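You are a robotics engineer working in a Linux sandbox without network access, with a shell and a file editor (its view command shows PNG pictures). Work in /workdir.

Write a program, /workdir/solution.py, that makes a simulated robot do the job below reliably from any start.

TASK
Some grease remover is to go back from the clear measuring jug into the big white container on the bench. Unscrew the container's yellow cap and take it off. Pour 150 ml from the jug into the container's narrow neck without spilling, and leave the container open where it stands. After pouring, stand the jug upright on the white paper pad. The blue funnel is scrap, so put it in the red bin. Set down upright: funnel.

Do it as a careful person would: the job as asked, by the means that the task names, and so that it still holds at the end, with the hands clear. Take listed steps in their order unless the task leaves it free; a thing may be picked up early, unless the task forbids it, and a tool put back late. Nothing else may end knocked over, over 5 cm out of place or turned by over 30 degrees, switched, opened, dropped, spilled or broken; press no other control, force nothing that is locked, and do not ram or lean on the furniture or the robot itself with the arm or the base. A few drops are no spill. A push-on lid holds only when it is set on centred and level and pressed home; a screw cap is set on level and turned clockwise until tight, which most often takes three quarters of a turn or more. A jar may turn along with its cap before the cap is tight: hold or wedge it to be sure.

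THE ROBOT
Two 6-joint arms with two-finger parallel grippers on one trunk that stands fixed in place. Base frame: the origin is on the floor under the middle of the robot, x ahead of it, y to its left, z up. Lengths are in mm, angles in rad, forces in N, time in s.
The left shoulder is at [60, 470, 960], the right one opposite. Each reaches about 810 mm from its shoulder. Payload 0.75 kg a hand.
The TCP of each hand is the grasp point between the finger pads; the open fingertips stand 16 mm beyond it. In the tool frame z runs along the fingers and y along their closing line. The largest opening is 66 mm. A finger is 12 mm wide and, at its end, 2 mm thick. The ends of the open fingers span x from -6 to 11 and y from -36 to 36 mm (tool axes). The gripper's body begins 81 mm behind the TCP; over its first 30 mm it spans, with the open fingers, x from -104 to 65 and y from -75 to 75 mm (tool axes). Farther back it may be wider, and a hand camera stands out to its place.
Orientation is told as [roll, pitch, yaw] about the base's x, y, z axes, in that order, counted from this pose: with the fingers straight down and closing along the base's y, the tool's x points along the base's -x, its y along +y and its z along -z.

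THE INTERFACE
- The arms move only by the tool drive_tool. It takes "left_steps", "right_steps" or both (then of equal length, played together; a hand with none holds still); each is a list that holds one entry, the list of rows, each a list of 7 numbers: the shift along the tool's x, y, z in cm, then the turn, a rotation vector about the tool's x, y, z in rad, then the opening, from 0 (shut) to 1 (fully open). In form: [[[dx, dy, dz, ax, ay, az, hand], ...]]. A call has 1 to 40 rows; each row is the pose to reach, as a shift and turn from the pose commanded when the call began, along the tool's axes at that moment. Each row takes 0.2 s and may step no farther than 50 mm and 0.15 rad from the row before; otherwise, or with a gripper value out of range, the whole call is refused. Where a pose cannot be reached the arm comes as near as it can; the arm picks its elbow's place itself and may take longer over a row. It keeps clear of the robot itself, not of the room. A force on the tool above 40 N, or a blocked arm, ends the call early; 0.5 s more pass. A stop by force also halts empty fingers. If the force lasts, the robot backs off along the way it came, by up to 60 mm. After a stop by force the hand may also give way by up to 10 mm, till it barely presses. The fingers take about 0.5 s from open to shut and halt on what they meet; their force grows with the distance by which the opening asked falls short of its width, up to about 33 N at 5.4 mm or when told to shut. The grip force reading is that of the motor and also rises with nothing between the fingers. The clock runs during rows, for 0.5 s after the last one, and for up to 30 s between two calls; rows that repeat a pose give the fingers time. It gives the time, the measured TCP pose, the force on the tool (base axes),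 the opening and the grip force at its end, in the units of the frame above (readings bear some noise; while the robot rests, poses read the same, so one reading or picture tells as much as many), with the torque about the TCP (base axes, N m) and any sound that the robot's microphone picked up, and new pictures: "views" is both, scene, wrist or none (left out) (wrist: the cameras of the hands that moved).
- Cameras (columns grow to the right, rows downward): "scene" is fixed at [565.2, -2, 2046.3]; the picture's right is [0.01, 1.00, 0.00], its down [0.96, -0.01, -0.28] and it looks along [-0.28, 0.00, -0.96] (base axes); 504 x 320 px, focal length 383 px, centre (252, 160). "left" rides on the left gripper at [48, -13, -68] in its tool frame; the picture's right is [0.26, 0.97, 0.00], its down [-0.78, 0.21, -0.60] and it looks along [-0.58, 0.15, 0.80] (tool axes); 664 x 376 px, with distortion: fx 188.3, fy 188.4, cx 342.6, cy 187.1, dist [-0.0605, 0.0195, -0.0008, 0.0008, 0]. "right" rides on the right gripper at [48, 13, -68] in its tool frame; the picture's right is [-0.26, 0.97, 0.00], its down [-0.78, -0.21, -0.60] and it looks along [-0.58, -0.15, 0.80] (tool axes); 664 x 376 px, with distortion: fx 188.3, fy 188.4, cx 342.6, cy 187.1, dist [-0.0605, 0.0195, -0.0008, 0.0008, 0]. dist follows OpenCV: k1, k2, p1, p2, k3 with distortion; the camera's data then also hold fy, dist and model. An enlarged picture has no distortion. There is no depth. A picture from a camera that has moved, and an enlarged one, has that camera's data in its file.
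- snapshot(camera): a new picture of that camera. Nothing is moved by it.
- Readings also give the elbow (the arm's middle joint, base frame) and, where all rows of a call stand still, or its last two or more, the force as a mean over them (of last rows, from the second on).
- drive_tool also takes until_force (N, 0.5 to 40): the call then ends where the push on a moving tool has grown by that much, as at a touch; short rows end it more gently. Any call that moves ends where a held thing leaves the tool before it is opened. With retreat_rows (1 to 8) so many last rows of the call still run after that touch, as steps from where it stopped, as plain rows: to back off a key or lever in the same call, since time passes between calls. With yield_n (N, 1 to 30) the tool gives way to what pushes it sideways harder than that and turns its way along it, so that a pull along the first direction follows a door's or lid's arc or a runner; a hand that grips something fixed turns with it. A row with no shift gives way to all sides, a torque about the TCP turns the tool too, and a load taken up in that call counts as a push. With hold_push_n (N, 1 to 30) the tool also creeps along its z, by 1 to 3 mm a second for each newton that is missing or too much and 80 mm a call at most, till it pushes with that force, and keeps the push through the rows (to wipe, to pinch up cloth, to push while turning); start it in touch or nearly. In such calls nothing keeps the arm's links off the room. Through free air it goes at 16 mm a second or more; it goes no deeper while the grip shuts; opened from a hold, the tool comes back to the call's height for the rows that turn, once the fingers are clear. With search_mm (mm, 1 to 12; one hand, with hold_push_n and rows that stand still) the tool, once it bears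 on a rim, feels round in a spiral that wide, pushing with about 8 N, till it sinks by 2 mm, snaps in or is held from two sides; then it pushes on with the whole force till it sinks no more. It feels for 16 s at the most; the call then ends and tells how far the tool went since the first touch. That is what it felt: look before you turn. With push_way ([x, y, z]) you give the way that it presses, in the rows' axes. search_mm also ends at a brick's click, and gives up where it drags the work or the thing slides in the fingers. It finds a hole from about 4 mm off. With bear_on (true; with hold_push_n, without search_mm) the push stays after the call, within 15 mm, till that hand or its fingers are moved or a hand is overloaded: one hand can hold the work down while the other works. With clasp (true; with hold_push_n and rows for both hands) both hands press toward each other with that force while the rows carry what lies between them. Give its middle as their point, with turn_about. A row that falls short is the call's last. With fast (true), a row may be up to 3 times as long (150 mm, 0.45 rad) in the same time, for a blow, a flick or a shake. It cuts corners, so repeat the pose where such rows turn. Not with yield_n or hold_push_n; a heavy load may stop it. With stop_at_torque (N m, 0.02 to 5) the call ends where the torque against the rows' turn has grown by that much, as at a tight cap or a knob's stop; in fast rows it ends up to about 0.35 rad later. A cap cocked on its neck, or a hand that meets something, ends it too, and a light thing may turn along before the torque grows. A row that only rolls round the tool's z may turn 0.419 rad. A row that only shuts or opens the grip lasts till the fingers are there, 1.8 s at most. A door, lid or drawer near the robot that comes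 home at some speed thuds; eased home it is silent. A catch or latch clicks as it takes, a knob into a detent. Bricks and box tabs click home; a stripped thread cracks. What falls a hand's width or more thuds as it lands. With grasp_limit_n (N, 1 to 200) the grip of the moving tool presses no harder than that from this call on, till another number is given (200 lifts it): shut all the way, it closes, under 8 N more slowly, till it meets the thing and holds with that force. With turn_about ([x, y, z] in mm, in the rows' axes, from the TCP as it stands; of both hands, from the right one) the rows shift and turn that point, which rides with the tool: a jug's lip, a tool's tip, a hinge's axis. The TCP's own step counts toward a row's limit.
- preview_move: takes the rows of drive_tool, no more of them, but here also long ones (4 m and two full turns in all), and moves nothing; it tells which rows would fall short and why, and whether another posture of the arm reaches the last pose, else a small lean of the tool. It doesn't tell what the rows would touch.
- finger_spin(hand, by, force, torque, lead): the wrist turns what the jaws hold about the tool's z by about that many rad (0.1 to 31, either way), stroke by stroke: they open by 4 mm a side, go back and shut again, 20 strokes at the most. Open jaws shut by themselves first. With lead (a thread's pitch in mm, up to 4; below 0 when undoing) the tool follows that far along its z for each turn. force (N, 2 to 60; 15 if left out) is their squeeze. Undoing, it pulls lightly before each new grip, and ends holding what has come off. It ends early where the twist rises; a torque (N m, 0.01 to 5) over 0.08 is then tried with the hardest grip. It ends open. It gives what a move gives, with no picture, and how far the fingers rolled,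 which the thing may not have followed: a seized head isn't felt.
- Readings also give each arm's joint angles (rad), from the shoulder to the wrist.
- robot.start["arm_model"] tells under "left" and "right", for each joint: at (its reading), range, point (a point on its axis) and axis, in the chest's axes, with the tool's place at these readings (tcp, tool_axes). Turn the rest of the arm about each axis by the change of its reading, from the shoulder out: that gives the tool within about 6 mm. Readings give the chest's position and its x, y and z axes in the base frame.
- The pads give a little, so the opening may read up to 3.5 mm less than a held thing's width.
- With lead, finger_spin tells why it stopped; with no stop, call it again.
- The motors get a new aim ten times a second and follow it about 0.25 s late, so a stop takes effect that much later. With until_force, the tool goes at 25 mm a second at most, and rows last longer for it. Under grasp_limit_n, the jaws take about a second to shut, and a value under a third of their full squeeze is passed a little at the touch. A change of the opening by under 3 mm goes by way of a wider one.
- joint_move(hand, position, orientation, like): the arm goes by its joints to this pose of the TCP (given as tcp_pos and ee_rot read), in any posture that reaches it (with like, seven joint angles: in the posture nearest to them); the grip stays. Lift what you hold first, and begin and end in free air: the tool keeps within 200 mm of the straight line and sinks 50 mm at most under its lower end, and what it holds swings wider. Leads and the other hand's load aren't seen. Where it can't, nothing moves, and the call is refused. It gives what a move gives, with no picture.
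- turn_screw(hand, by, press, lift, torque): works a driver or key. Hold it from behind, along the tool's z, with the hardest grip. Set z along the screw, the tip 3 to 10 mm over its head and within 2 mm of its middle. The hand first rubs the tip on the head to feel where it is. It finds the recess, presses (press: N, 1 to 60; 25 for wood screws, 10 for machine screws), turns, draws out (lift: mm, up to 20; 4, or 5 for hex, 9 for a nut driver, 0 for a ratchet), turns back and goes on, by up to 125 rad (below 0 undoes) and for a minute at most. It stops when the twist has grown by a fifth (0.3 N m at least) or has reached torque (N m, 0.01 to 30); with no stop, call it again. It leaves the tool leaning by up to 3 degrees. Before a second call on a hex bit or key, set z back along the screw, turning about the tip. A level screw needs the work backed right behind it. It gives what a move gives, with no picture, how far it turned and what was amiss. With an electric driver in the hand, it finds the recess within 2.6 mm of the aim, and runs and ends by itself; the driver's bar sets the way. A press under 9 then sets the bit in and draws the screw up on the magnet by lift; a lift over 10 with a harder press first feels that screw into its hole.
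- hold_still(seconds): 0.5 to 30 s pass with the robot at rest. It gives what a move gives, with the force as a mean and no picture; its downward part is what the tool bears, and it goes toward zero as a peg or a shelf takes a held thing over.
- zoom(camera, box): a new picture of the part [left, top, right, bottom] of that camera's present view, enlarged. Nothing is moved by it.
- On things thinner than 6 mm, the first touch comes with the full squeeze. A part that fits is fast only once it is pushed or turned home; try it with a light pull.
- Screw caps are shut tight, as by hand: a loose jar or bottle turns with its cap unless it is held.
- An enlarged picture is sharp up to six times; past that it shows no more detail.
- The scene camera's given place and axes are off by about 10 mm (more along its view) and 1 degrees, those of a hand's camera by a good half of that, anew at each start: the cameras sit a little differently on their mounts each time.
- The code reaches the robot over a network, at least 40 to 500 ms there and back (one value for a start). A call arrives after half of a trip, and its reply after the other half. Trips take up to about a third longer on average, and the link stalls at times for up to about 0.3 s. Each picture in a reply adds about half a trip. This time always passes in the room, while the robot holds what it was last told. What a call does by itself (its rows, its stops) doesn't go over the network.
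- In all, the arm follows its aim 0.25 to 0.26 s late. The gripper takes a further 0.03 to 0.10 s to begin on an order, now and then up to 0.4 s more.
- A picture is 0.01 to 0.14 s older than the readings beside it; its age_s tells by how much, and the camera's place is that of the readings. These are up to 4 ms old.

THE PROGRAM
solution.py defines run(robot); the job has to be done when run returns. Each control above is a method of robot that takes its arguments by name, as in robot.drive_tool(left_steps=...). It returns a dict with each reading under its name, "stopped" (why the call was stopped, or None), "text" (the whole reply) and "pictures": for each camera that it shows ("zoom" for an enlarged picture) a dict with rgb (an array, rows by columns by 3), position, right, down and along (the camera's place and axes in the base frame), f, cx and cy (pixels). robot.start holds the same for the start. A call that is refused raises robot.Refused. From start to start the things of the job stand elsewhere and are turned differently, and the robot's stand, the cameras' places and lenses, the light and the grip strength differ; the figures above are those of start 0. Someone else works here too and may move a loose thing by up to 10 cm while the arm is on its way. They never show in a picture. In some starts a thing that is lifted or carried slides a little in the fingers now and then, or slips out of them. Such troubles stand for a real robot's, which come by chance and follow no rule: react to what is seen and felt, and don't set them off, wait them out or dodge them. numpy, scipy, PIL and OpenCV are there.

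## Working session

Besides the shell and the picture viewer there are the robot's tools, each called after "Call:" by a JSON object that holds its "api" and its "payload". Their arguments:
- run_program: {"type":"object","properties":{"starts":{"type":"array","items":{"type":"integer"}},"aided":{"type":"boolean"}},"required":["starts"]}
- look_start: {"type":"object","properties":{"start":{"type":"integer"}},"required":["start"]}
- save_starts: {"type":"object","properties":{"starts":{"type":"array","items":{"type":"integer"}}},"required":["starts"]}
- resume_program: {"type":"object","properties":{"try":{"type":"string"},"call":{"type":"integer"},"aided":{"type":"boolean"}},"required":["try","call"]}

Start 0 reads:
clock: 0.0
left_tcp_pos: [300.4, 470.1, 1158.5]
left_ee_rot: [0.002, 0.007, 0.002]
left_ft_force: [-0.5, -0.4, -0.1]
left_wrist_torque: [0.04, -0.08, 0.0]
left_width: 66.0
left_finger_force: 0.2
left_joint angles: [0.002, -0.337, 0.0, 1.585, -0.002, 1.901, 0.002]
left_elbow: [16.9, 469.8, 1262.9]
right_tcp_pos: [300.5, -470.1, 1158.9]
right_ee_rot: [-0.002, 0.003, 0.0]
right_ft_force: [-0.3, 0.3, -1.6]
right_wrist_torque: [0.02, 0.0, -0.03]
right_width: 66.0
right_finger_force: 0.1
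right_joint angles: [0.0, -0.337, 0.0, 1.583, -0.002, 1.901, 0.0]
right_elbow: [17.0, -470.0, 1262.8]
chest position: [-0.1, 0.1, 960.0]
chest axes: [[1.0, 0.0, 0.0], [0.0, 1.0, 0.0], [0.0, 0.0, 1.0]]
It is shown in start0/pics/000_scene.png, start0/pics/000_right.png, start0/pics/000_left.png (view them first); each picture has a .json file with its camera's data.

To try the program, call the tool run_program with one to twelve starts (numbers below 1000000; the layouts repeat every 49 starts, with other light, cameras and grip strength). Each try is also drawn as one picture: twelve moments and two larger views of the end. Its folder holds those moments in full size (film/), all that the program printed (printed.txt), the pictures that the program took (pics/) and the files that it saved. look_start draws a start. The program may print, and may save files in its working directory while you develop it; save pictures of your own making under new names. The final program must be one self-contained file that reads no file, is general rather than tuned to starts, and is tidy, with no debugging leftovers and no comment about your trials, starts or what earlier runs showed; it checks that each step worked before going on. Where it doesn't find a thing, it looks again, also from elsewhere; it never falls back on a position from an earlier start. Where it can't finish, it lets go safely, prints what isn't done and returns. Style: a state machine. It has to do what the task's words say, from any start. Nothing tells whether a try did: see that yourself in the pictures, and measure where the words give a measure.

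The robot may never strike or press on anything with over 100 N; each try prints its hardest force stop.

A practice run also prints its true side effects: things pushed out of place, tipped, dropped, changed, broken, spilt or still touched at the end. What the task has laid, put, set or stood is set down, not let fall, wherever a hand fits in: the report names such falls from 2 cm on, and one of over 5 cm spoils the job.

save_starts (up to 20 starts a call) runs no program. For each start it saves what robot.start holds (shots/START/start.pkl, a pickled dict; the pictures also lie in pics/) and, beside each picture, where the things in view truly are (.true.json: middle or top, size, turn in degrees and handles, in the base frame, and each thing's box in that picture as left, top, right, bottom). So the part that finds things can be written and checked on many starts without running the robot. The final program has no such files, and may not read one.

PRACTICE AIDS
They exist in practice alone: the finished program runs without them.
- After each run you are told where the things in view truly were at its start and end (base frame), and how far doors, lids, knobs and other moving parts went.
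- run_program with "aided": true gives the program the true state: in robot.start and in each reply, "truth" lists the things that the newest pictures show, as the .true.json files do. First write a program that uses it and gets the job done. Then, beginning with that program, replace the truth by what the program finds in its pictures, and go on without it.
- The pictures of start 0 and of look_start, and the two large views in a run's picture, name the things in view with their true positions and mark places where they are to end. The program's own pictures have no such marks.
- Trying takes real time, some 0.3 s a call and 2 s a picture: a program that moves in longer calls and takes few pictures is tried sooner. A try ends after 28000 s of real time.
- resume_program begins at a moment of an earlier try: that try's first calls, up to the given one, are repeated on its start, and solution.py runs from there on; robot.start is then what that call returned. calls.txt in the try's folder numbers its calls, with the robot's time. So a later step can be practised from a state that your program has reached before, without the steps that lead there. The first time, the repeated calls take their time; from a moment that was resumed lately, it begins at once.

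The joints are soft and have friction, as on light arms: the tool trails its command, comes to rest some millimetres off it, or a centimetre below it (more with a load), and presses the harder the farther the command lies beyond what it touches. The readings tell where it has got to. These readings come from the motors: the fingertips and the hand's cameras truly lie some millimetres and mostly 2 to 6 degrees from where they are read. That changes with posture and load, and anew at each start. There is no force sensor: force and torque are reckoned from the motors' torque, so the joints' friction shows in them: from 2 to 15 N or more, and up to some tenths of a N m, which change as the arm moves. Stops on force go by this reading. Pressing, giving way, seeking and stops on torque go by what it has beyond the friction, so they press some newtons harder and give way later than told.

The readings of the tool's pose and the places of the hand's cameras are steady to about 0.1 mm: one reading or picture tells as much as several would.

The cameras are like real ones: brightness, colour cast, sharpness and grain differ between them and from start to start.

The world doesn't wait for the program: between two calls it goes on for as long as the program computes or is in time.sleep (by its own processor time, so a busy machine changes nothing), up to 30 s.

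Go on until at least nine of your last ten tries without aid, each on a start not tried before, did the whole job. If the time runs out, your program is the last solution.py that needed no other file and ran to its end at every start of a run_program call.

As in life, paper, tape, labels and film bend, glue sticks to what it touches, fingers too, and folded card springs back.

```bash
cd /workdir; ls -laR . | head -50; cat start0/pics/*.json; nproc; free -g; python3 -c "import cv2, scipy, numpy, sys; print(cv2.__version__, scipy.__version__, numpy.__version__, sys.version)"
```

```text
.:
total 16
drwxr-xr-x  4 agent agent 4096 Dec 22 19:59 .
drwxr-xr-x 22 root  root  4096 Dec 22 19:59 ..
drwxr-xr-x  2 agent agent 4096 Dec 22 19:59 pics
drwxr-xr-x  3 agent agent 4096 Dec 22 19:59 start0

./pics:
total 8
drwxr-xr-x 2 agent agent 4096 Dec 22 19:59 .
drwxr-xr-x 4 agent agent 4096 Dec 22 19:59 ..

./start0:
total 12
drwxr-xr-x 3 agent agent 4096 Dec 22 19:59 .
drwxr-xr-x 4 agent agent 4096 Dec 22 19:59 ..
drwxr-xr-x 2 agent agent 4096 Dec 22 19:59 pics

./start0/pics:
total 936
drwxr-xr-x 2 agent agent   4096 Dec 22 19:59 .
drwxr-xr-x 3 agent agent   4096 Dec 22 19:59 ..
-rw-r--r-- 1 agent agent    274 Jan  1  1970 000_left.json
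-rw-r--r-- 1 agent agent 311538 Jan  1  1970 000_left.png
-rw-r--r-- 1 agent agent    275 Jan  1  1970 000_right.json
-rw-r--r-- 1 agent agent 383845 Jan  1  1970 000_right.png
-rw-r--r-- 1 agent agent    193 Jan  1  1970 000_scene.json
-rw-r--r-- 1 agent agent 237012 Jan  1  1970 000_scene.png
{"position": [252.8, 458.2, 1226.0], "right": [-0.2568, 0.9665, 0.0021], "down": [0.7782, 0.2055, 0.5935], "along": [0.5731, 0.154, -0.8048], "f": 188.3, "cx": 342.6, "cy": 187.1, "fy": 188.4, "dist": [-0.0605, 0.0195, -0.0008, 0.0008, 0], "model": "radial", "age_s": 0.048}{"position": [253.4, -457.5, 1226.4], "right": [0.257, 0.9664, -0.002], "down": [0.777, -0.2053, 0.5951], "along": [0.5747, -0.1545, -0.8037], "f": 188.3, "cx": 342.6, "cy": 187.1, "fy": 188.4, "dist": [-0.0605, 0.0195, -0.0008, 0.0008, 0], "model": "radial", "age_s": 0.028}{"position": [565.2, -2.0, 2046.3], "right": [0.0122, 0.9999, 0.0], "down": [0.961, -0.0117, -0.2763], "along": [-0.2762, 0.0034, -0.9611], "f": 382.9, "cx": 252.0, "cy": 160.0, "age_s": 0.038}2
               total        used        free      shared  buff/cache   available
Mem:               3           0           3           0           0           3
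Swap:              0           0           0
4.12.0 1.16.1 2.3.5 3.13.15 (main, Aug  5 2026, 12:25:43) [GCC 15.3.0]
```

View /workdir/start0/pics/000_scene.png

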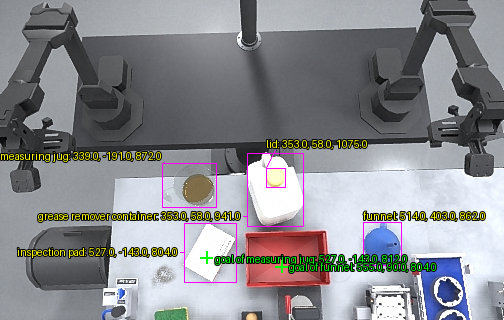

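View /workdir/start0/pics/000_right.png

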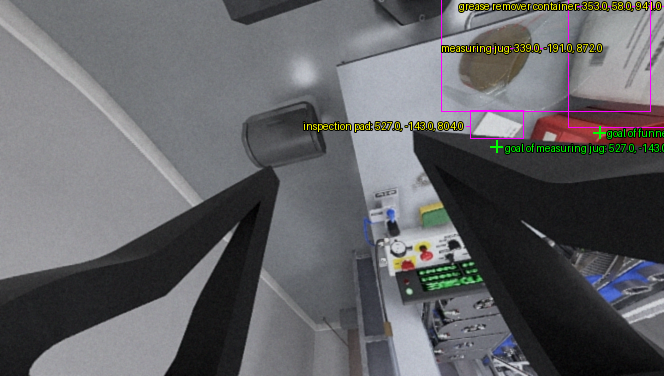

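View /workdir/start0/pics/000_left.png

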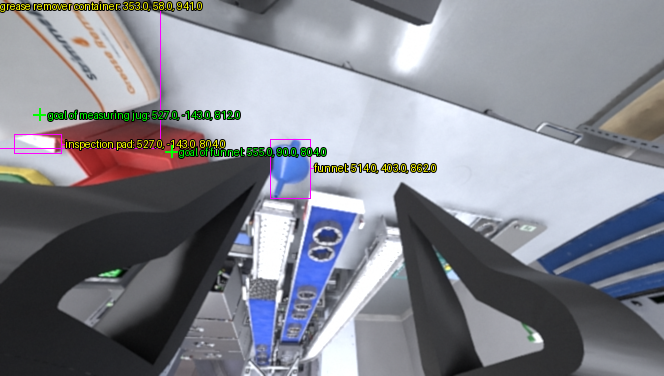

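Call:
{"api": "save_starts", "payload": {"starts": [0,1,2,3,4,5,6,7,8,9,10,11,12,13,14,15,16,17,18,19]}}

```text
shots/0: start.pkl, pics/000_scene.true.json, pics/000_right.true.json, pics/000_left.true.json
shots/1: start.pkl, pics/000_scene.true.json, pics/000_right.true.json, pics/000_left.true.json
shots/2: start.pkl, pics/000_scene.true.json, pics/000_right.true.json, pics/000_left.true.json
shots/3: start.pkl, pics/000_scene.true.json, pics/000_right.true.json, pics/000_left.true.json
shots/4: start.pkl, pics/000_scene.true.json, pics/000_right.true.json, pics/000_left.true.json
shots/5: start.pkl, pics/000_scene.true.json, pics/000_right.true.json, pics/000_left.true.json
shots/6: start.pkl, pics/000_scene.true.json, pics/000_right.true.json, pics/000_left.true.json
shots/7: start.pkl, pics/000_scene.true.json, pics/000_right.true.json, pics/000_left.true.json
shots/8: start.pkl, pics/000_scene.true.json, pics/000_right.true.json, pics/000_left.true.json
shots/9: start.pkl, pics/000_scene.true.json, pics/000_right.true.json, pics/000_left.true.json
shots/10: start.pkl, pics/000_scene.true.json, pics/000_right.true.json, pics/000_left.true.json
shots/11: start.pkl, pics/000_scene.true.json, pics/000_right.true.json, pics/000_left.true.json
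shots/12: start.pkl, pics/000_scene.true.json, pics/000_right.true.json, pics/000_left.true.json
shots/13: start.pkl, pics/000_scene.true.json, pics/000_right.true.json, pics/000_left.true.json
shots/14: start.pkl, pics/000_scene.true.json, pics/000_right.true.json, pics/000_left.true.json
shots/15: start.pkl, pics/000_scene.true.json, pics/000_right.true.json, pics/000_left.true.json
shots/16: start.pkl, pics/000_scene.true.json, pics/000_right.true.json, pics/000_left.true.json
shots/17: start.pkl, pics/000_scene.true.json, pics/000_right.true.json, pics/000_left.true.json
shots/18: start.pkl, pics/000_scene.true.json, pics/000_right.true.json, pics/000_left.true.json
shots/19: start.pkl, pics/000_scene.true.json, pics/000_right.true.json, pics/000_left.true.json
```

Call:
{"api": "look_start", "payload": {"start": 1}}

```text
clock: 0.0
left_tcp_pos: [301.1, 469.9, 1157.6]
left_ee_rot: [0.002, 0.009, 0.0]
left_ft_force: [-0.4, 0.3, 0.6]
left_wrist_torque: [-0.01, 0.01, 0.01]
left_width: 65.9
left_finger_force: 0.2
left_joint angles: [0.003, -0.335, 0.0, 1.585, -0.002, 1.901, 0.002]
left_elbow: [18.0, 470.1, 1263.0]
right_tcp_pos: [300.5, -469.6, 1158.0]
right_ee_rot: [0.002, 0.007, -0.002]
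right_ft_force: [-1.0, 0.3, 0.1]
right_wrist_torque: [0.03, 0.01, 0.02]
right_width: 65.9
right_finger_force: 0.1
right_joint angles: [0.0, -0.335, 0.0, 1.585, 0.002, 1.901, 0.002]
right_elbow: [18.1, -470.1, 1263.1]
chest position: [-0.0, -0.0, 960.1]
chest axes: [[1.0, 0.0, 0.0], [0.0, 1.0, 0.0], [0.0, 0.0, 1.0]]
pictures: runs/002_start1/pics/000_scene.png, runs/002_start1/pics/000_right.png, runs/002_start1/pics/000_left.png
```

```bash
cd /workdir; ls; ls shots/0 shots/0/pics; cat shots/0/pics/000_scene.true.json; echo; python3 -c "
import pickle
d=pickle.load(open('shots/0/start.pkl','rb'))
for k,v in d.items():
    if k=='pictures':
        for kk,vv in v.items(): print(kk,{a:(b if a!='rgb' else b.shape) for a,b in vv.items()})
    else: print(k,':',v)
"
```

```text
pics
runs
shots
start0
shots/0:
pics
start.pkl

shots/0/pics:
000_left.json
000_left.png
000_left.true.json
000_right.json
000_right.png
000_right.true.json
000_scene.json
000_scene.png
000_scene.true.json
{"time_s": 0.0, "things": [{"name": "grease remover container", "centre": [353.0, 58.0, 941.0], "size": [185.0, 128.0, 283.0], "yaw": -164.0, "tilt": 0, "foot_top_z": [800.0, 1083.0], "handles": [[279.0, 37.0, 982.0]], "box": [247, 153, 303, 226]}, {"name": "measuring jug", "centre": [339.0, -191.0, 872.0], "size": [173.0, 120.0, 145.0], "yaw": -72.0, "tilt": 0, "foot_top_z": [800.0, 945.0], "handles": [[364.0, -267.0, 880.0]], "box": [162, 163, 216, 207]}, {"name": "inspection pad", "centre": [527.0, -143.0, 804.0], "size": [148.0, 105.0, 9.0], "yaw": -30.0, "tilt": 0, "foot_top_z": [800.0, 809.0], "box": [184, 223, 236, 282]}, {"name": "funnel", "centre": [514.0, 403.0, 862.0], "size": [135.0, 115.0, 125.0], "yaw": 168.0, "tilt": 0, "foot_top_z": [800.0, 925.0], "box": [363, 222, 401, 265]}, {"name":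 "reject bin", "top": [555.0, 90.0, 804.0], "size": [136.0, 221.0], "yaw": 0.0}, {"name": "lid", "centre": [353.0, 58.0, 1075.0], "size": [48.0, 48.0, 22.0], "yaw": -165.0, "tilt": 0, "foot_top_z": [1064.0, 1086.0], "box": [266, 168, 285, 187]}]}
stopped : None
text : clock: 0.0
left_tcp_pos: [300.4, 470.1, 1158.5]
left_ee_rot: [0.002, 0.007, 0.002]
left_ft_force: [-0.5, -0.4, -0.1]
left_wrist_torque: [0.04, -0.08, 0.0]
left_width: 66.0
left_finger_force: 0.2
left_joint angles: [0.002, -0.337, 0.0, 1.585, -0.002, 1.901, 0.002]
left_elbow: [16.9, 469.8, 1262.9]
right_tcp_pos: [300.5, -470.1, 1158.9]
right_ee_rot: [-0.002, 0.003, 0.0]
right_ft_force: [-0.3, 0.3, -1.6]
right_wrist_torque: [0.02, 0.0, -0.03]
right_width: 66.0
right_finger_force: 0.1
right_joint angles: [0.0, -0.337, 0.0, 1.583, -0.002, 1.901, 0.0]
right_elbow: [17.0, -470.0, 1262.8]
chest position: [-0.1, 0.1, 960.0]
chest axes: [[1.0, 0.0, 0.0], [0.0, 1.0, 0.0], [0.0, 0.0, 1.0]]
clock : 0.0
left_tcp_pos : [300.4, 470.1, 1158.5]
left_ee_rot : [0.002, 0.007, 0.002]
left_ft_force : [-0.5, -0.4, -0.1]
left_wrist_torque : [0.04, -0.08, 0.0]
left_width : 66.0
left_finger_force : 0.2
left_joint angles : [0.002, -0.337, 0.0, 1.585, -0.002, 1.901, 0.002]
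left_elbow : [16.9, 469.8, 1262.9]
right_tcp_pos : [300.5, -470.1, 1158.9]
right_ee_rot : [-0.002, 0.003, 0.0]
right_ft_force : [-0.3, 0.3, -1.6]
right_wrist_torque : [0.02, 0.0, -0.03]
right_width : 66.0
right_finger_force : 0.1
right_joint angles : [0.0, -0.337, 0.0, 1.583, -0.002, 1.901, 0.0]
right_elbow : [17.0, -470.0, 1262.8]
chest position : [-0.1, 0.1, 960.0]
chest axes : [[1.0, 0.0, 0.0], [0.0, 1.0, 0.0], [0.0, 0.0, 1.0]]
scene {'position': array([ 5.6520e+02, -2.0000e+00,  2.0463e+03]), 'right': array([0.0122, 0.9999, 0.    ]), 'down': array([ 0.961 , -0.0117, -0.2763]), 'along': array([-0.2762,  0.0034, -0.9611]), 'f': 382.9, 'cx': 252.0, 'cy': 160.0, 'age_s': 0.038, 'rgb': (320, 504, 3)}
right {'position': array([ 253.4, -457.5, 1226.4]), 'right': array([ 0.257 ,  0.9664, -0.002 ]), 'down': array([ 0.777 , -0.2053,  0.5951]), 'along': array([ 0.5747, -0.1545, -0.8037]), 'f': 188.3, 'cx': 342.6, 'cy': 187.1, 'fy': 188.4, 'dist': array([-0.0605,  0.0195, -0.0008,  0.0008,  0.    ]), 'model': 'radial', 'age_s': 0.028, 'rgb': (376, 664, 3)}
left {'position': array([ 252.8,  458.2, 1226. ]), 'right': array([-0.2568,  0.9665,  0.0021]), 'down': array([0.7782, 0.2055, 0.5935]), 'along': array([ 0.5731,  0.154 , -0.8048]), 'f': 188.3, 'cx': 342.6, 'cy': 187.1, 'fy': 188.4, 'dist': array([-0.0605,  0.0195, -0.0008,  0.0008,  0.    ]), 'model': 'radial', 'age_s': 0.048, 'rgb': (376, 664, 3)}
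arm_model : {'left': {'at': [0.00175, -0.33667, 0.0, 1.58424, -0.00157, 1.90084, 0.00157], 'range': [[-3.05433, 3.05433], [-1.81514, 1.22173], [0.0, 0.0], [0.03491, 3.10669], [-3.05433, 3.05433], [-1.8326, 2.19911], [-3.05433, 3.05433]], 'point': [[60.0, 470.0, -48.1], [60.0, 470.0, 0.0], [60.0, 470.0, 0.0], [17.1, 470.1, 302.8], [206.8, 469.8, 366.3], [301.6, 469.6, 398.1], [300.9, 469.7, 293.4]], 'axis': [[0.0, 0.0, -1.0], [0.0017, 1.0, 0.0], [0.0, 0.0, 0.0], [0.0017, 1.0, 0.0], [-0.9482, 0.0016, -0.3176], [0.0012, 1.0, 0.0014], [0.0069, -0.0015, 1.0]], 'slides': [False, False, False, False, False, False, False], 'tcp': [300.3, 469.9, 198.4], 'tool_axes': [[-1.0, -0.0012, 0.0061], [-0.0012, 1.0, 0.0015], [-0.0061, 0.0015, -1.0]]}, 'right': {'at': [0.00052, -0.33702, 0.0, 1.58284, -0.00105, 1.90014, 0.00017], 'range': [[-3.05433, 3.05433], [-1.81514, 1.22173], [0.0, 0.0], [0.03491, 3.10669], [-3.05433, 3.05433], [-1.8326, 2.19911], [-3.05433, 3.05433]], 'point': [[60.0, -470.0, -48.0], [60.0, -470.0, 0.0], [60.0, -470.0, 0.0], [17.0, -470.0, 302.8], [206.5, -469.9, 366.7], [301.3, -469.9, 398.6], [300.8, -470.0, 293.9]], 'axis': [[0.0, 0.0, 1.0], [-0.0005, 1.0, 0.0], [0.0, 0.0, 0.0], [-0.0005, 1.0, 0.0], [0.9476, 0.0005, 0.3193], [-0.0002, 1.0, -0.0009], [-0.0043, -0.0009, -1.0]], 'slides': [False, False, False, False, False, False, False], 'tcp': [300.5, -470.1, 198.9], 'tool_axes': [[-1.0, 0.0007, 0.0035], [0.0007, 1.0, -0.0009], [-0.0035, -0.0009, -1.0]]}}
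```

Call:
{"api": "save_starts", "payload": {"starts": [20,21,22,23,24,25,26,27,28,29,30,31,32,33,34,35,36,37,38]}}

```text
shots/20: start.pkl, pics/000_scene.true.json, pics/000_right.true.json, pics/000_left.true.json
shots/21: start.pkl, pics/000_scene.true.json, pics/000_right.true.json, pics/000_left.true.json
shots/22: start.pkl, pics/000_scene.true.json, pics/000_right.true.json, pics/000_left.true.json
shots/23: start.pkl, pics/000_scene.true.json, pics/000_right.true.json, pics/000_left.true.json
shots/24: start.pkl, pics/000_scene.true.json, pics/000_right.true.json, pics/000_left.true.json
shots/25: start.pkl, pics/000_scene.true.json, pics/000_right.true.json, pics/000_left.true.json
shots/26: start.pkl, pics/000_scene.true.json, pics/000_right.true.json, pics/000_left.true.json
shots/27: start.pkl, pics/000_scene.true.json, pics/000_right.true.json, pics/000_left.true.json
shots/28: start.pkl, pics/000_scene.true.json, pics/000_right.true.json, pics/000_left.true.json
shots/29: start.pkl, pics/000_scene.true.json, pics/000_right.true.json, pics/000_left.true.json
shots/30: start.pkl, pics/000_scene.true.json, pics/000_right.true.json, pics/000_left.true.json
shots/31: start.pkl, pics/000_scene.true.json, pics/000_right.true.json, pics/000_left.true.json
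shots/32: start.pkl, pics/000_scene.true.json, pics/000_right.true.json, pics/000_left.true.json
shots/33: start.pkl, pics/000_scene.true.json, pics/000_right.true.json, pics/000_left.true.json
shots/34: start.pkl, pics/000_scene.true.json, pics/000_right.true.json, pics/000_left.true.json
shots/35: start.pkl, pics/000_scene.true.json, pics/000_right.true.json, pics/000_left.true.json
shots/36: start.pkl, pics/000_scene.true.json, pics/000_right.true.json, pics/000_left.true.json
shots/37: start.pkl, pics/000_scene.true.json, pics/000_right.true.json, pics/000_left.true.json
shots/38: start.pkl, pics/000_scene.true.json, pics/000_right.true.json, pics/000_left.true.json
```

```bash
cd /workdir; python3 -c "
import json
for s in range(39):
    d=json.load(open(f'shots/{s}/pics/000_scene.true.json'))
    o=[]
    for t in d['things']:
        c=t.get('centre',t.get('top'))
        o.append('%s(%d,%d,%d) y%d'%(t['name'].split()[-1][:4],c[0],c[1],c[2],t['yaw']))
    print(s,' '.join(o))
import collections
S=collections.defaultdict(set)
for s in range(39):
    d=json.load(open(f'shots/{s}/pics/000_scene.true.json'))
    for t in d['things']: S[t['name']].add(tuple(t['size']))
print(S)
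"
python3 -c "
import cv2,numpy as np
for k in range(0,39,12):
    ims=[cv2.imread(f'shots/{s}/pics/000_scene.png') if s<39 else np.zeros((320,504,3),np.uint8) for s in range(k,k+12)]
    for i,im in enumerate(ims): cv2.putText(im,str(k+i),(5,20),0,0.7,(0,255,255),2)
    cv2.imwrite(f'pics/sheet{k}.png',np.vstack([np.hstack(ims[r*3:r*3+3]) for r in range(4)]))
"
```

```text
0 cont(353,58,941) y-164 jug(339,-191,872) y-72 pad(527,-143,804) y-30 funn(514,403,862) y168 bin(555,90,804) y0 lid(353,58,1075) y-165Traceback (most recent call last):
  File "<string>", line 8, in <module>
    o.append('%s(%d,%d,%d) y%d'%(t['name'].split()[-1][:4],c[0],c[1],c[2],t['yaw']))
                                                                          ~^^^^^^^
KeyError: 'yaw'
```

View /workdir/pics/sheet0.png

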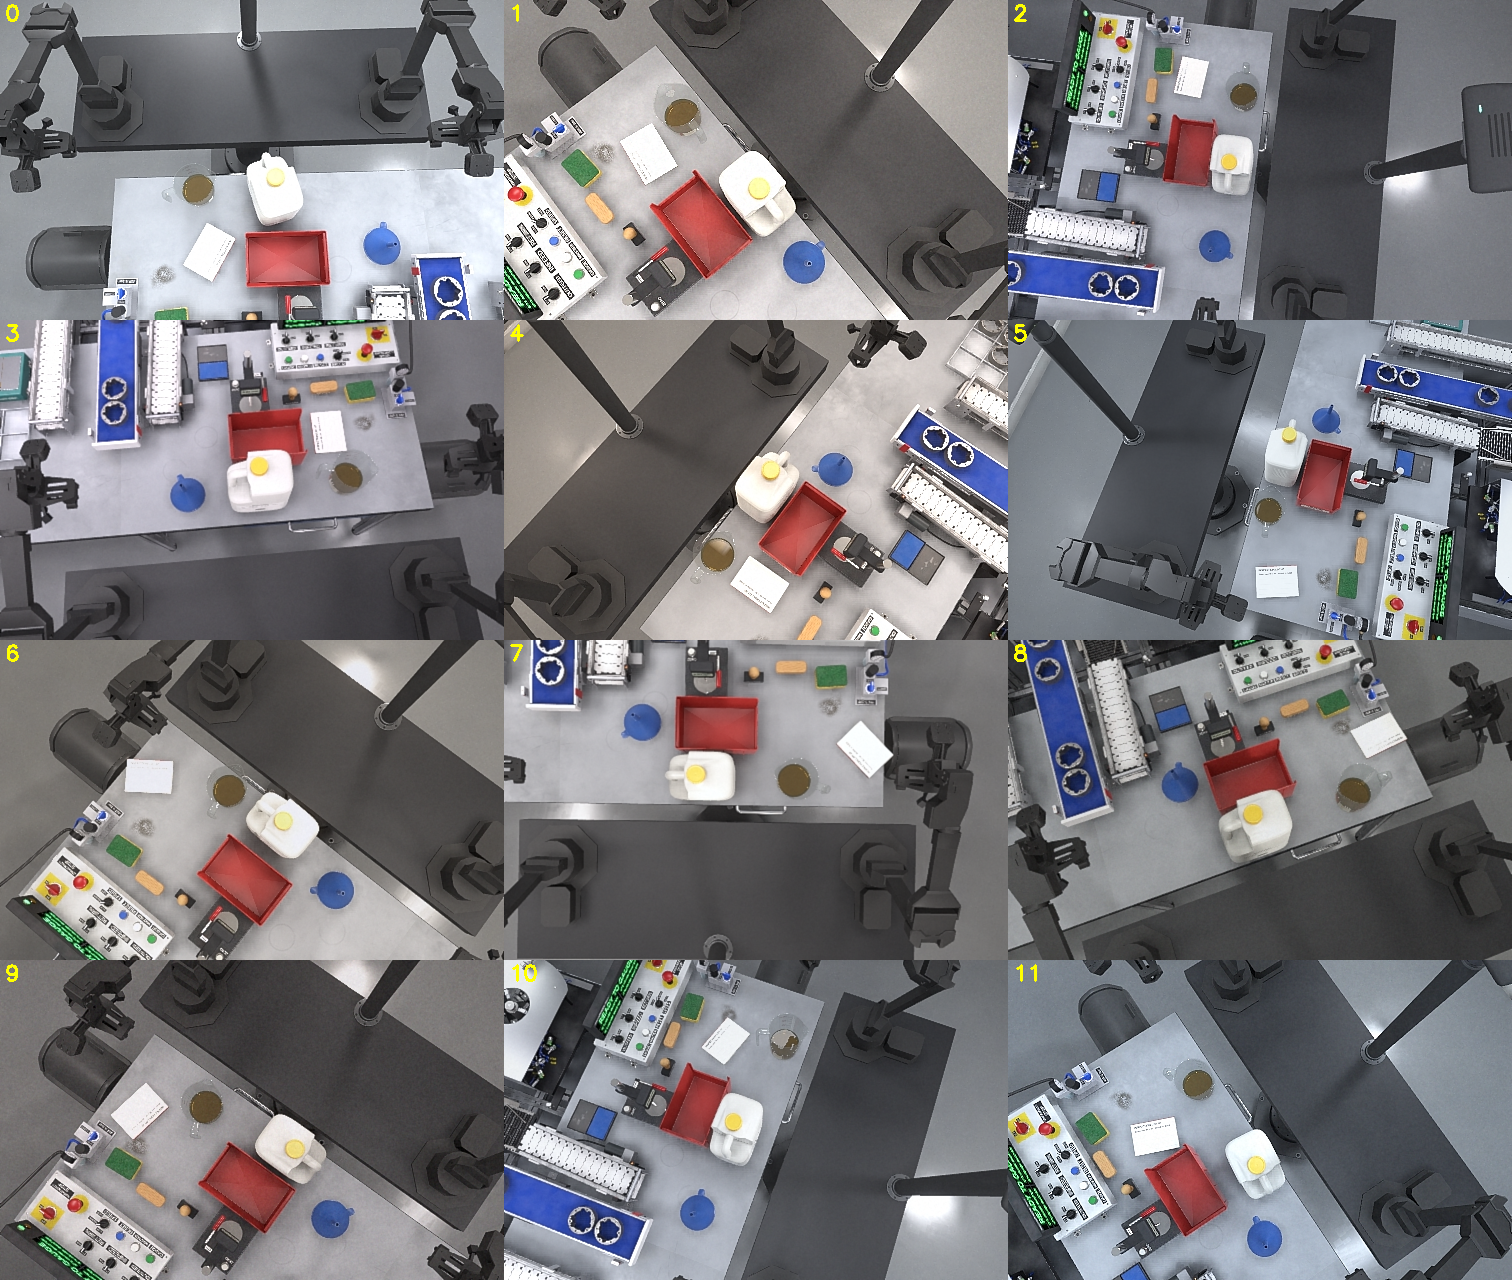

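```bash
cd /workdir; python3 -c "
import json,pickle
import collections
S=collections.defaultdict(set)
for s in range(39):
    d=json.load(open(f'shots/{s}/pics/000_scene.true.json'))
    o=[]
    for t in d['things']:
        c=t.get('centre',t.get('top'))
        o.append('%s(%d,%d,%d)%s'%(t['name'].split()[-1][:3],c[0],c[1],c[2],int(t['yaw']) if 'yaw' in t else ''))
        S[t['name']].add(tuple(t['size']))
    p=pickle.load(open(f'shots/{s}/start.pkl','rb'))
    print(s,' '.join(o[:5]), p['pictures']['scene']['position'].round().astype(int), int(p['pictures']['scene']['f']))
print(S)
print(json.load(open('shots/1/pics/000_scene.true.json')))
"

```

```text
0 con(353,58,941)-164 jug(339,-191,872)-72 pad(527,-143,804)-30 fun(514,403,862)168 bin(555,90,804)0 [ 565   -2 2046] 382Traceback (most recent call last):
  File "<string>", line 11, in <module>
    S[t['name']].add(tuple(t['size']))
                           ~^^^^^^^^
KeyError: 'size'
```

```bash
cd /workdir; cat shots/1/pics/000_scene.true.json; echo; python3 -c "
import json,pickle
import collections
S=collections.defaultdict(set)
for s in range(39):
    d=json.load(open(f'shots/{s}/pics/000_scene.true.json'))
    o=[]
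    for t in d['things']:
        c=t.get('centre',t.get('top'))
        S[t['name']].add(tuple(t.get('size',[])))
        if t['name']=='lid' or 'size' not in t: continue
        o.append('%s(%d,%d,%d)%s'%(t['name'].split()[-1][:3],c[0],c[1],c[2],int(t['yaw']) if 'yaw' in t else ''))
    p=pickle.load(open(f'shots/{s}/start.pkl','rb'))
    print(s,' '.join(o[:5]), p['pictures']['scene']['position'].round().astype(int), int(p['pictures']['scene']['f']))
print(S)
"

```

```text
{"time_s": 0.0, "things": [{"name": "grease remover container", "centre": [292.0, 50.0, 941.0], "size": [185.0, 128.0, 283.0], "yaw": 90.0, "tilt": 0, "foot_top_z": [800.0, 1083.0], "handles": [[292.0, 127.0, 982.0]], "box": [215, 151, 292, 237]}, {"name": "measuring jug", "centre": [306.0, -253.0, 872.0], "size": [173.0, 120.0, 145.0], "yaw": 91.0, "tilt": 0, "foot_top_z": [800.0, 945.0], "handles": [[304.0, -173.0, 880.0]], "box": [149, 83, 203, 144]}, {"name": "inspection pad", "centre": [447.0, -253.0, 804.0], "size": [148.0, 105.0, 9.0], "yaw": -98.0, "tilt": 0, "foot_top_z": [800.0, 809.0], "box": [116, 123, 174, 186]}, {"name": "funnel", "centre": [291.0, 258.0, 862.0], "size": [135.0, 115.0, 125.0], "yaw": -177.0, "tilt": 0, "foot_top_z": [800.0, 925.0], "box": [279, 241, 321, 284]}, {"name": "reject bin", "top": [447.0, 10.0, 804.0], "size": [136.0, 221.0], "yaw": 0.0}, {"name": "steel ring", "centre": [607.0, 490.0, 893.0], "size": [80.0, 80.0, 26.0], "yaw": -20.0, "tilt": 0, "foot_top_z": [880.0, 906.0]}, {"name": "air valve", "centre": [592.0, -450.0, 860.0], "handles": [[592.0, -450.0, 866.0]], "moves": "turns", "axis": [0.0, 0.0, -1.0], "pivot": [592.0, -450.0, 845.0], "now": 0.0, "shut_open": [0.0, 90.0], "box": [48, 123, 61, 134]}, {"name": "lid", "centre": [292.0, 50.0, 1075.0], "size":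 [48.0, 48.0, 22.0], "yaw": 90.0, "tilt": 0, "foot_top_z": [1064.0, 1086.0], "box": [245, 177, 266, 200]}]}
0 con(353,58,941)-164 jug(339,-191,872)-72 pad(527,-143,804)-30 fun(514,403,862)168 bin(555,90,804)0 [ 565   -2 2046] 382
1 con(292,50,941)90 jug(306,-253,872)91 pad(447,-253,804)-98 fun(291,258,862)-177 bin(447,10,804)0 [ 385  151 2047] 439
2 con(309,50,941)90 jug(309,-240,872)-90 pad(522,-287,804)-95 fun(337,340,862)154 bin(464,10,804)0 [ 217  143 2084] 339
3 con(380,0,941)90 jug(395,-270,872)81 pad(570,-256,804)0 fun(400,234,862)21 bin(535,-40,804)0 [  78   23 2008] 384
4 con(284,100,941)90 jug(284,-165,872)-90 pad(438,-141,804)-177 fun(408,296,862)-145 bin(439,60,804)0 [ 413 -136 2007] 382
5 con(398,50,941)90 jug(391,-175,872)-84 pad(481,-392,804)17 fun(531,273,862)-30 bin(553,10,804)0 [ 430 -401 2057] 334
6 con(283,-56,941)-92 jug(305,-243,872)7 pad(410,-480,804)126 fun(331,193,862)-50 bin(467,-40,804)0 [ 397  -61 2189] 439
7 con(308,50,941)90 jug(304,-236,872)-108 pad(411,-447,804)45 fun(476,255,862)125 bin(463,10,804)0 [ 235  -60 2172] 439
8 con(299,50,941)90 jug(314,-286,872)-90 pad(475,-434,804)97 fun(544,214,862)-13 bin(454,10,804)0 [  50  106 2118] 439
9 con(285,50,941)90 jug(338,-225,872)21 pad(454,-397,804)-10 fun(368,278,862)145 bin(440,10,804)0 [ 363    2 2162] 439
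10 con(350,24,941)90 jug(327,-334,872)20 pad(517,-288,804)-108 fun(388,296,862)-79 bin(505,-16,804)0 [ 219  183 2073] 373
11 con(339,97,941)84 jug(363,-242,872)-48 pad(568,-171,804)158 fun(445,302,862)-99 bin(555,40,804)0 [ 353   97 2036] 359
12 con(360,0,941)90 jug(350,-287,872)-85 pad(527,-269,804)-13 fun(523,193,862)8 bin(515,-40,804)0 [ 488 -172 2050] 357
13 con(280,-12,941)94 jug(282,-299,872)-100 pad(465,-376,804)24 fun(306,295,862)71 bin(475,10,804)0 [ 216  135 2150] 366
14 con(296,50,941)90 jug(385,-238,872)147 pad(434,-433,804)-101 fun(492,264,862)106 bin(451,10,804)0 [-101 -143 2077] 439
15 con(397,6,941)-87 jug(382,-248,872)98 pad(594,-275,804)2 fun(495,328,862)-99 bin(562,10,804)0 [ 507  165 2058] 426
16 con(305,-47,941)59 jug(299,-243,872)0 pad(505,-391,804)97 fun(444,204,862)-86 bin(505,-11,804)0 [ 189  320 2114] 419
17 con(354,50,941)90 jug(354,-215,872)-90 pad(482,-442,804)159 fun(352,228,862)-91 bin(509,10,804)0 [ 434   72 2172] 439
18 con(318,40,941)74 jug(384,-172,872)-2 pad(465,-384,804)-55 fun(365,255,862)24 bin(505,39,804)0 [ 141  302 2102] 384
19 con(307,52,941)-10 jug(326,-275,872)-94 pad(526,-158,804)-168 fun(393,319,862)-36 bin(505,42,804)0 [ 168   86 2008] 420
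20 con(291,50,941)90 jug(291,-215,872)-90 pad(463,-371,804)114 fun(285,291,862)-174 bin(446,10,804)0 [ -95   93 2082] 439
21 con(286,128,941)-85 jug(307,-150,872)126 pad(537,-283,804)-17 fun(514,289,862)-49 bin(505,42,804)0 [  21   -9 2060] 410
22 con(329,50,941)90 jug(394,-229,872)85 pad(449,-445,804)-167 fun(395,341,862)36 bin(484,10,804)0 [ 398  -46 2172] 439
23 con(311,100,941)90 jug(394,-172,872)108 pad(429,-397,804)-93 fun(362,379,862)71 bin(466,60,804)0 [ 191  150 2133] 335
24 con(295,51,941)-82 jug(284,-170,872)-90 pad(418,-263,804)90 fun(397,290,862)-28 bin(471,10,804)0 [ 181  261 2001] 378
25 con(331,80,941)-92 jug(363,-165,872)-90 pad(535,-303,804)-75 fun(389,303,862)148 bin(518,60,804)0 [ 204  261 2068] 363
26 con(437,59,941)92 jug(447,-224,872)-50 pad(652,-237,804)-89 fun(517,264,862)-18 bin(605,34,804)0 [ 516   78 2060] 439
27 con(284,0,941)90 jug(291,-298,872)-85 pad(462,-469,804)-69 fun(365,198,862)-30 bin(439,-40,804)0 [ -68 -158 2136] 439
28 con(308,29,941)-104 jug(323,-245,872)166 pad(518,-268,804)175 fun(344,232,862)16 bin(505,-19,804)0 [ 181  348 2001] 406
29 con(293,67,941)-94 jug(286,-237,872)-85 pad(445,-384,804)70 fun(388,373,862)-82 bin(465,60,804)0 [ 366 -163 2148] 354
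30 con(356,23,941)124 jug(354,-272,872)-179 pad(537,-317,804)-11 fun(449,344,862)-108 bin(555,42,804)0 [ 249  269 2067] 346
31 con(306,50,941)90 jug(317,-225,872)-170 pad(450,-401,804)-103 fun(373,352,862)-142 bin(461,10,804)0 [  40 -109 2130] 439
32 con(312,-29,941)-176 jug(352,-297,872)143 pad(542,-302,804)78 fun(457,190,862)-161 bin(505,-27,804)0 [ 186 -204 2086] 439
33 con(292,50,941)90 jug(273,-168,872)88 pad(475,-217,804)-22 fun(407,297,862)93 bin(447,10,804)0 [ 192  238 2014] 406
34 con(421,50,941)90 jug(403,-217,872)13 pad(570,-388,804)-13 fun(516,277,862)-109 bin(576,10,804)0 [ 431  130 2146] 401
35 con(345,0,941)90 jug(342,-300,872)103 pad(526,-280,804)-78 fun(364,195,862)-81 bin(500,-40,804)0 [ 564  -86 2063] 439
36 con(304,50,941)90 jug(300,-287,872)-82 pad(481,-335,804)-67 fun(545,261,862)97 bin(459,10,804)0 [ 178  173 2097] 439
37 con(400,32,941)90 jug(376,-297,872)157 pad(606,-252,804)-79 fun(554,261,862)7 bin(555,-8,804)0 [ 507 -318 2021] 343
38 con(355,0,941)90 jug(387,-315,872)-9 pad(518,-489,804)113 fun(327,195,862)90 bin(510,-40,804)0 [ 540 -113 2190] 334
defaultdict(<class 'set'>, {'grease remover container': {(185.0, 128.0, 283.0)}, 'measuring jug': {(173.0, 120.0, 145.0)}, 'inspection pad': {(148.0, 105.0, 9.0)}, 'funnel': {(135.0, 115.0, 125.0)}, 'reject bin': {(136.0, 221.0)}, 'lid': {(48.0, 48.0, 22.0)}, 'steel ring': {(80.0, 80.0, 26.0)}, 'air valve': {()}})
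```

```bash
mkdir -p /workdir/dev && cd /workdir/dev && cat > base.py <<'EOF'
import math
import numpy as np
import cv2
from scipy.spatial.transform import Rotation as Rot

R_DOWN = np.diag([-1.0, 1.0, -1.0])
UP = np.array([0.0, 0.0, 1.0])
SHOULDER = {"left": np.array([60.0, 470.0, 960.0]), "right": np.array([60.0, -470.0, 960.0])}
UPPER, FORE, HAND, CRANK = 305.9, 300.0, 199.7, 0.1960
Q_LO = np.array([-3.054, -1.815, 0.035, -3.054, -1.832, -3.054])
Q_HI = np.array([3.054, 1.221, 3.106, 3.054, 2.199, 3.054])


def unit(v):
    v = np.asarray(v, float)
    return v / np.linalg.norm(v)


def rot(axis, angle):
    return Rot.from_rotvec(unit(axis) * angle).as_matrix()


def rotz(a):
    return rot([0, 0, 1], a)


def roty(a):
    return rot([0, 1, 0], a)


def rotvec(R):
    return Rot.from_matrix(R).as_rotvec()


def heading(a):
    return np.array([math.cos(a), math.sin(a), 0.0])


def wrap(a):
    return (a + math.pi) % (2 * math.pi) - math.pi


def pose(p, R):
    T = np.eye(4)
    T[:3, :3], T[:3, 3] = R, p
    return T


def tool_rot(azimuth, dip, roll=0.0):
    """Fingers point along azimuth, dip below the level; roll 0 closes them level, camera underneath."""
    return rotz(azimuth) @ roty(dip - math.pi / 2) @ R_DOWN @ rotz(roll)


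def mirror(side):
    s = -1.0 if side == "left" else 1.0
    return np.array([s, 1, 1, s, 1, s])


def chain(side, q):
    q = np.asarray(q) * mirror(side)
    B = rotz(q[0])
    elbow = SHOULDER[side] + B @ roty(q[1] + CRANK) @ UP * UPPER
    F = B @ roty(q[1] + q[2])
    wrist = elbow + F @ UP * FORE
    R = F @ rotz(q[3]) @ roty(q[4]) @ rotz(q[5])
    return elbow, wrist, pose(wrist + R[:, 2] * HAND, R)


def fk(side, q):
    return chain(side, q)[2]


def ik(side, T, margin=0.03):
    w = T[:3, 3] - T[:3, 2] * HAND - SHOULDER[side]
    d = np.linalg.norm(w)
    c = (d * d - UPPER ** 2 - FORE ** 2) / (2 * UPPER * FORE)
    if abs(c) > 0.995:
        return []
    bend = math.acos(c)
    q0 = math.atan2(w[1], w[0])
    q1 = math.atan2(math.hypot(w[0], w[1]), w[2]) - math.atan2(FORE * math.sin(bend), UPPER + FORE * c) - CRANK
    q2 = bend + CRANK
    W = (rotz(q0) @ roty(q1 + q2)).T @ T[:3, :3]
    out = []
    for s in (1, -1):
        q4 = s * math.acos(np.clip(W[2, 2], -1, 1))
        q3 = math.atan2(s * W[1, 2], s * W[0, 2])
        q5 = math.atan2(s * W[2, 1], -s * W[2, 0])
        q = np.array([q0, q1, q2, q3, q4, q5]) * mirror(side)
        if np.all(q > Q_LO + margin) and np.all(q < Q_HI - margin):
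            out.append(q)
    return out


def read_pose(r, side):
    return pose(r[side + "_tcp_pos"], Rot.from_euler("xyz", r[side + "_ee_rot"]).as_matrix() @ R_DOWN)


def read_q(r, side):
    return np.delete(np.array(r[side + "_joint angles"], float), 2)


def blend(A, B, t):
    return pose(A[:3, 3] + t * (B[:3, 3] - A[:3, 3]),
                A[:3, :3] @ Rot.from_rotvec(t * rotvec(A[:3, :3].T @ B[:3, :3])).as_matrix())


def line(A, B, step=30.0, turn=0.12):
    n = max(1, math.ceil(np.linalg.norm(B[:3, 3] - A[:3, 3]) / step),
            math.ceil(np.linalg.norm(rotvec(A[:3, :3].T @ B[:3, :3])) / turn))
    return [blend(A, B, (i + 1) / n) for i in range(n)]


class Cam:
    def __init__(self, pic):
        self.rgb = pic.get("rgb")
        self.p = np.array(pic["position"], float)
        M = np.array([pic["right"], pic["down"], pic["along"]], float).T
        u, _, vt = np.linalg.svd(M)
        self.R = u @ vt
        self.f = np.array([pic["f"], pic.get("fy", pic["f"])], float)
        self.c = np.array([pic["cx"], pic["cy"]], float)
        self.dist = np.array(pic.get("dist", np.zeros(5)), float)

    def project(self, P):
        X = (np.asarray(P, float) - self.p) @ self.R
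        x = X[..., :2] / X[..., 2:]
        k1, k2, p1, p2, _ = self.dist
        r2 = (x ** 2).sum(-1)
        a, b = x[..., 0], x[..., 1]
        g = 1 + k1 * r2 + k2 * r2 * r2
        x = np.stack([a * g + 2 * p1 * a * b + p2 * (r2 + 2 * a * a), b * g + p1 * (r2 + 2 * b * b) + 2 * p2 * a * b], -1)
        return x * self.f + self.c

    def rays(self, uv):
        uv = np.asarray(uv, float)
        x = ((uv - self.c) / self.f).reshape(-1, 1, 2)
        if self.dist.any():
            x = cv2.undistortPoints(x, np.eye(3), self.dist)
        d = np.concatenate([x.reshape(-1, 2), np.ones((len(x), 1))], 1) @ self.R.T
        return d.reshape(uv.shape[:-1] + (3,))

    def on_plane(self, uv, z):
        d = self.rays(uv)
        return self.p + d * ((z - self.p[2]) / d[..., 2:])
EOF
cat > xlib.py <<'EOF'

import pickle, os
class X:
    """exploration helper"""
    def __init__(self, robot):
        self.robot = robot; self.r = robot.start
        self.cmd = {s: read_pose(self.r, s) for s in ("left", "right")}
        self.hand = {"left": 1.0, "right": 1.0}
        self.pics = dict(self.r.get("pictures") or {})
        self.truth = {}; self.log = []
        self.take(self.r)
    def take(self, r):
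        if "left_tcp_pos" in r: self.r = r
        for t in (r.get("truth") or []) if not isinstance(r.get("truth"), dict) else r["truth"].get("things", []):
            self.truth[t["name"]] = t
        if r.get("stopped"): print("STOP", r["stopped"])
        return r
    def meas(self, s): return read_pose(self.r, s)
    def drive(self, s, poses, hand=None, **kw):
        if hand is not None: self.hand[s] = hand
        r = None
        for k in range(0, len(poses), 40):
            C = self.cmd[s]; rows = []
            for T in poses[k:k+40]:
                D = np.linalg.inv(C) @ T
                rows.append([float(v) for v in (*D[:3, 3] / 10, *rotvec(D[:3, :3]), self.hand[s])])
            r = self.take(self.robot.drive_tool(**{s + "_steps": [rows]}, **kw))
            self.cmd[s] = poses[k:k+40][-1]
            if r["stopped"]:
                self.cmd[s] = self.meas(s); break
        return r
    def go(self, s, T, step=30, turn=0.12, **kw):
        return self.drive(s, line(self.cmd[s], T, step, turn), **kw)
    def jgo(self, s, T, q=None, **kw):
        q0 = min(ik(s, self.cmd[s], 0), key=lambda q: np.abs(q - read_q(self.r, s)).sum())
        q1 = min(ik(s, T), key=lambda a: np.abs(a - (q0 if q is None else q)).sum())
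        n = 2
        while True:
            P = [fk(s, q0 + (q1 - q0) * i / n) for i in range(n + 1)]
            if all(len(line(a, b, 40, 0.13)) == 1 for a, b in zip(P, P[1:])): break
            n += 1
        return self.drive(s, P[1:], **kw)
    def grip(self, s, h, n=4, **kw):
        return self.drive(s, [self.cmd[s]] * n, hand=h, **kw)
    def show(self, s, tag=""):
        M = self.meas(s); C = self.cmd[s]
        print(tag, s, "t=%.1f" % self.r["clock"], "pos", M[:3, 3].round(1), "err", (M[:3, 3] - C[:3, 3]).round(1),
              "roterr", np.degrees(rotvec(M[:3, :3] @ C[:3, :3].T)).round(1), "F", self.r[s + "_ft_force"], "Tq", self.r[s + "_wrist_torque"],
              "w", self.r[s + "_width"], self.r[s + "_finger_force"], "q", read_q(self.r, s).round(2))
    def keep(self, tag, pic, r):
        d = dict(pic); d["reading"] = {k: v for k, v in self.r.items() if k not in ("pictures", "text", "arm_model")}
        d["truth"] = r.get("truth"); d["cmd"] = dict(self.cmd)
        pickle.dump(d, open(tag + ".pkl", "wb"))
    def snap(self, cam, tag=None):
        r = self.take(self.robot.snapshot(camera=cam)); p = r["pictures"][cam]; self.pics[cam] = p
        if tag: self.keep(tag, p, r)
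        return p
    def zoom_box(self, cam, box, tag=None):
        r = self.take(self.robot.zoom(camera=cam, box=[int(round(b)) for b in box])); p = r["pictures"]["zoom"]
        if tag: self.keep(tag, p, r)
        return p
    def camnow(self, cam):
        c = Cam(self.robot.start["pictures"][cam]) if cam in (self.robot.start.get("pictures") or {}) else Cam(self.pics.get(cam) or self.snap(cam))
        if cam != "scene":
            M = self.meas(cam); sy = 1 if cam == "right" else -1
            c.p = M[:3, :3] @ np.array([48, 13 * sy, -68]) + M[:3, 3]
            c.R = M[:3, :3] @ np.array([[-0.257 * sy, 0.966, 0], [-0.777, -0.206 * sy, -0.595], [-0.575, -0.153 * sy, 0.804]]).T
        return c
    def zoom(self, cam, P, radius, tag=None):
        c = self.camnow(cam); P = np.array(P, float)
        pts = c.project(P + radius * np.array([c.R[:, 0], -c.R[:, 0], c.R[:, 1], -c.R[:, 1]]))
        H, W = c.rgb.shape[:2]
        lo = np.maximum(pts.min(0), 0); hi = np.minimum(pts.max(0), [W, H])
        return self.zoom_box(cam, [*lo, *hi], tag)
    def obj(self, name):
        t = [v for k, v in self.truth.items() if name in k][0]
        return np.array(t.get("centre", t.get("top")), float), math.radians(t.get("yaw", 0))

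def look_pose(side, eye, target, roll=0.0, off=0.25):
    """tool pose that puts the camera at eye with target `off` rad from the tool's z toward the picture's middle"""
    d = unit(np.array(target, float) - eye)
    R = rotz(math.atan2(d[1], d[0])) @ roty(-math.asin(d[2]) - math.pi / 2) @ R_DOWN @ rotz(roll) @ roty(off)
    return pose(np.array(eye, float) - R @ np.array([48, 13 if side == "right" else -13, -68]), R)
EOF
cat > mk.sh <<'EOF'
#!/bin/bash
cd /workdir/dev; cat base.py xlib.py "$@" > ../solution.py
EOF
chmod +x mk.sh
cat > e1.py <<'EOF'

def run(robot):
    x = X(robot)
    print(type(robot.start.get("truth")), str(robot.start.get("truth"))[:300])
    jug, jy = x.obj("jug"); con, cy = x.obj("container"); fun, fy = x.obj("funnel"); bn, _ = x.obj("bin")
    p = x.zoom("scene", jug, 130, "s_jug"); print({k: (v if k != "rgb" else v.shape) for k, v in p.items()})
    x.zoom("scene", con + [0, 0, 60], 140, "s_con")
    x.zoom("scene", fun, 110, "s_fun")
    x.zoom("scene", bn, 170, "s_bin")
    for i, eye in enumerate([[330, -450, 1000], [250, -440, 960]]):
        T = look_pose("right", np.array(eye, float), jug)
        print(ik("right", T))
        x.jgo("right", T); x.show("right")
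        x.snap("right", "r_full%d" % i)
        p = x.zoom("right", jug, 120, "r_jug%d" % i); print({k: (v if k != "rgb" else v.shape) for k, v in p.items()})
    for i, (eye, tg, rad) in enumerate([([300, 350, 1100], con + [0, 0, 40], 190), ([330, 400, 1000], fun, 100)]):
        T = look_pose("left", np.array(eye, float), tg)
        print(ik("left", T))
        x.jgo("left", T); x.show("left")
        x.snap("left", "l_full%d" % i)
        x.zoom("left", tg, rad, "l_z%d" % i)
EOF
python3 - <<'EOF'
import pickle,sys
sys.path.insert(0,'.')
exec(open('base.py').read()); exec(open('xlib.py').read())
d=pickle.load(open('../shots/0/start.pkl','rb'))
for s in ('left','right'):
    T=fk(s,read_q(d,s)); M=read_pose(d,s); print((T-M).round(3), ik(s,M))
for eye in [[330, -450, 1000], [250, -440, 960]]:
    T=look_pose('right',np.array(eye,float),[339,-191,872]); print(T.round(2),[ (q.round(2),[np.round(a) for a in chain('right',q)[:2]]) for q in ik('right',T)])
for eye,t in [([300,350,1100],[353,58,981]),([330,400,1000],[514,403,862])]:
    T=look_pose('left',np.array(eye,float),t); print(T.round(2),[ (q.round(2),[np.round(a) for a in chain('left',q)[:2]]) for q in ik('left',T)])
EOF
./mk.sh e1.py
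```

```text
[[ 0.     0.001 -0.    -0.363]
 [ 0.001  0.    -0.    -0.202]
 [ 0.    -0.     0.    -0.164]
 [ 0.     0.     0.     0.   ]] [array([ 1.22665274e-03, -3.35936241e-01,  1.58351793e+00, -2.09034272e-03,
        1.90101671e+00,  2.54878232e-03])]
[[ 0.     0.001 -0.002 -0.254]
 [ 0.001  0.     0.    -0.278]
 [ 0.002  0.     0.     0.002]
 [ 0.     0.     0.     0.   ]] [array([ 1.24181128e-03, -3.37713388e-01,  1.58360618e+00, -2.10862265e-03,
        1.89870167e+00,  5.62702816e-04])]
[[-2.0000e-02 -1.0000e+00  3.0000e-02  3.4587e+02]
 [-6.5000e-01  3.0000e-02  7.6000e-01 -3.6764e+02]
 [-7.6000e-01  0.0000e+00 -6.5000e-01  9.9218e+02]
 [ 0.0000e+00  0.0000e+00  0.0000e+00  1.0000e+00]] [(array([-0.17, -0.13,  2.19,  0.88,  1.35, -2.04]), [array([  81., -474., 1265.]), array([ 341., -519., 1122.])]), (array([-0.17, -0.13,  2.19, -2.26, -1.35,  1.1 ]), [array([  81., -474., 1265.]), array([ 341., -519., 1122.])])]
[[-1.8000e-01 -9.4000e-01  2.8000e-01  2.9023e+02]
 [-5.1000e-01  3.4000e-01  7.9000e-01 -3.6607e+02]
 [-8.4000e-01  0.0000e+00 -5.4000e-01  9.6361e+02]
 [ 0.0000e+00  0.0000e+00  0.0000e+00  1.0000e+00]] [(array([-0.3 , -0.36,  2.62,  1.13,  1.19, -2.16]), [array([  12., -455., 1262.]), array([ 234., -524., 1072.])]), (array([-0.3 , -0.36,  2.62, -2.01, -1.19,  0.98]), [array([  12., -455., 1262.]), array([ 234., -524., 1072.])])]
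[[-1.10000e-01  9.80000e-01  1.40000e-01  3.27650e+02]
 [ 5.80000e-01  1.80000e-01 -7.90000e-01  2.70440e+02]
 [-8.10000e-01  0.00000e+00 -5.90000e-01  1.09861e+03]
 [ 0.00000e+00  0.00000e+00  0.00000e+00  1.00000e+00]] [(array([ 0.17, -0.37,  2.09,  0.95,  1.2 , -1.49]), [array([   6.,  479., 1261.]), array([ 299.,  429., 1216.])]), (array([ 0.17, -0.37,  2.09, -2.19, -1.2 ,  1.66]), [array([   6.,  479., 1261.]), array([ 299.,  429., 1216.])])]
[[-7.800e-01 -2.000e-02  6.300e-01  4.098e+02]
 [-1.000e-02  1.000e+00  1.000e-02  4.143e+02]
 [-6.300e-01  0.000e+00 -7.800e-01  9.771e+02]
 [ 0.000e+00  0.000e+00  0.000e+00  1.000e+00]] [(array([ 0.25, -0.32,  2.34, -0.36,  0.49,  0.53]), [array([  23.,  479., 1264.]), array([ 285.,  412., 1133.])]), (array([ 0.25, -0.32,  2.34,  2.78, -0.49, -2.61]), [array([  23.,  479., 1264.]), array([ 285.,  412., 1133.])])]
```

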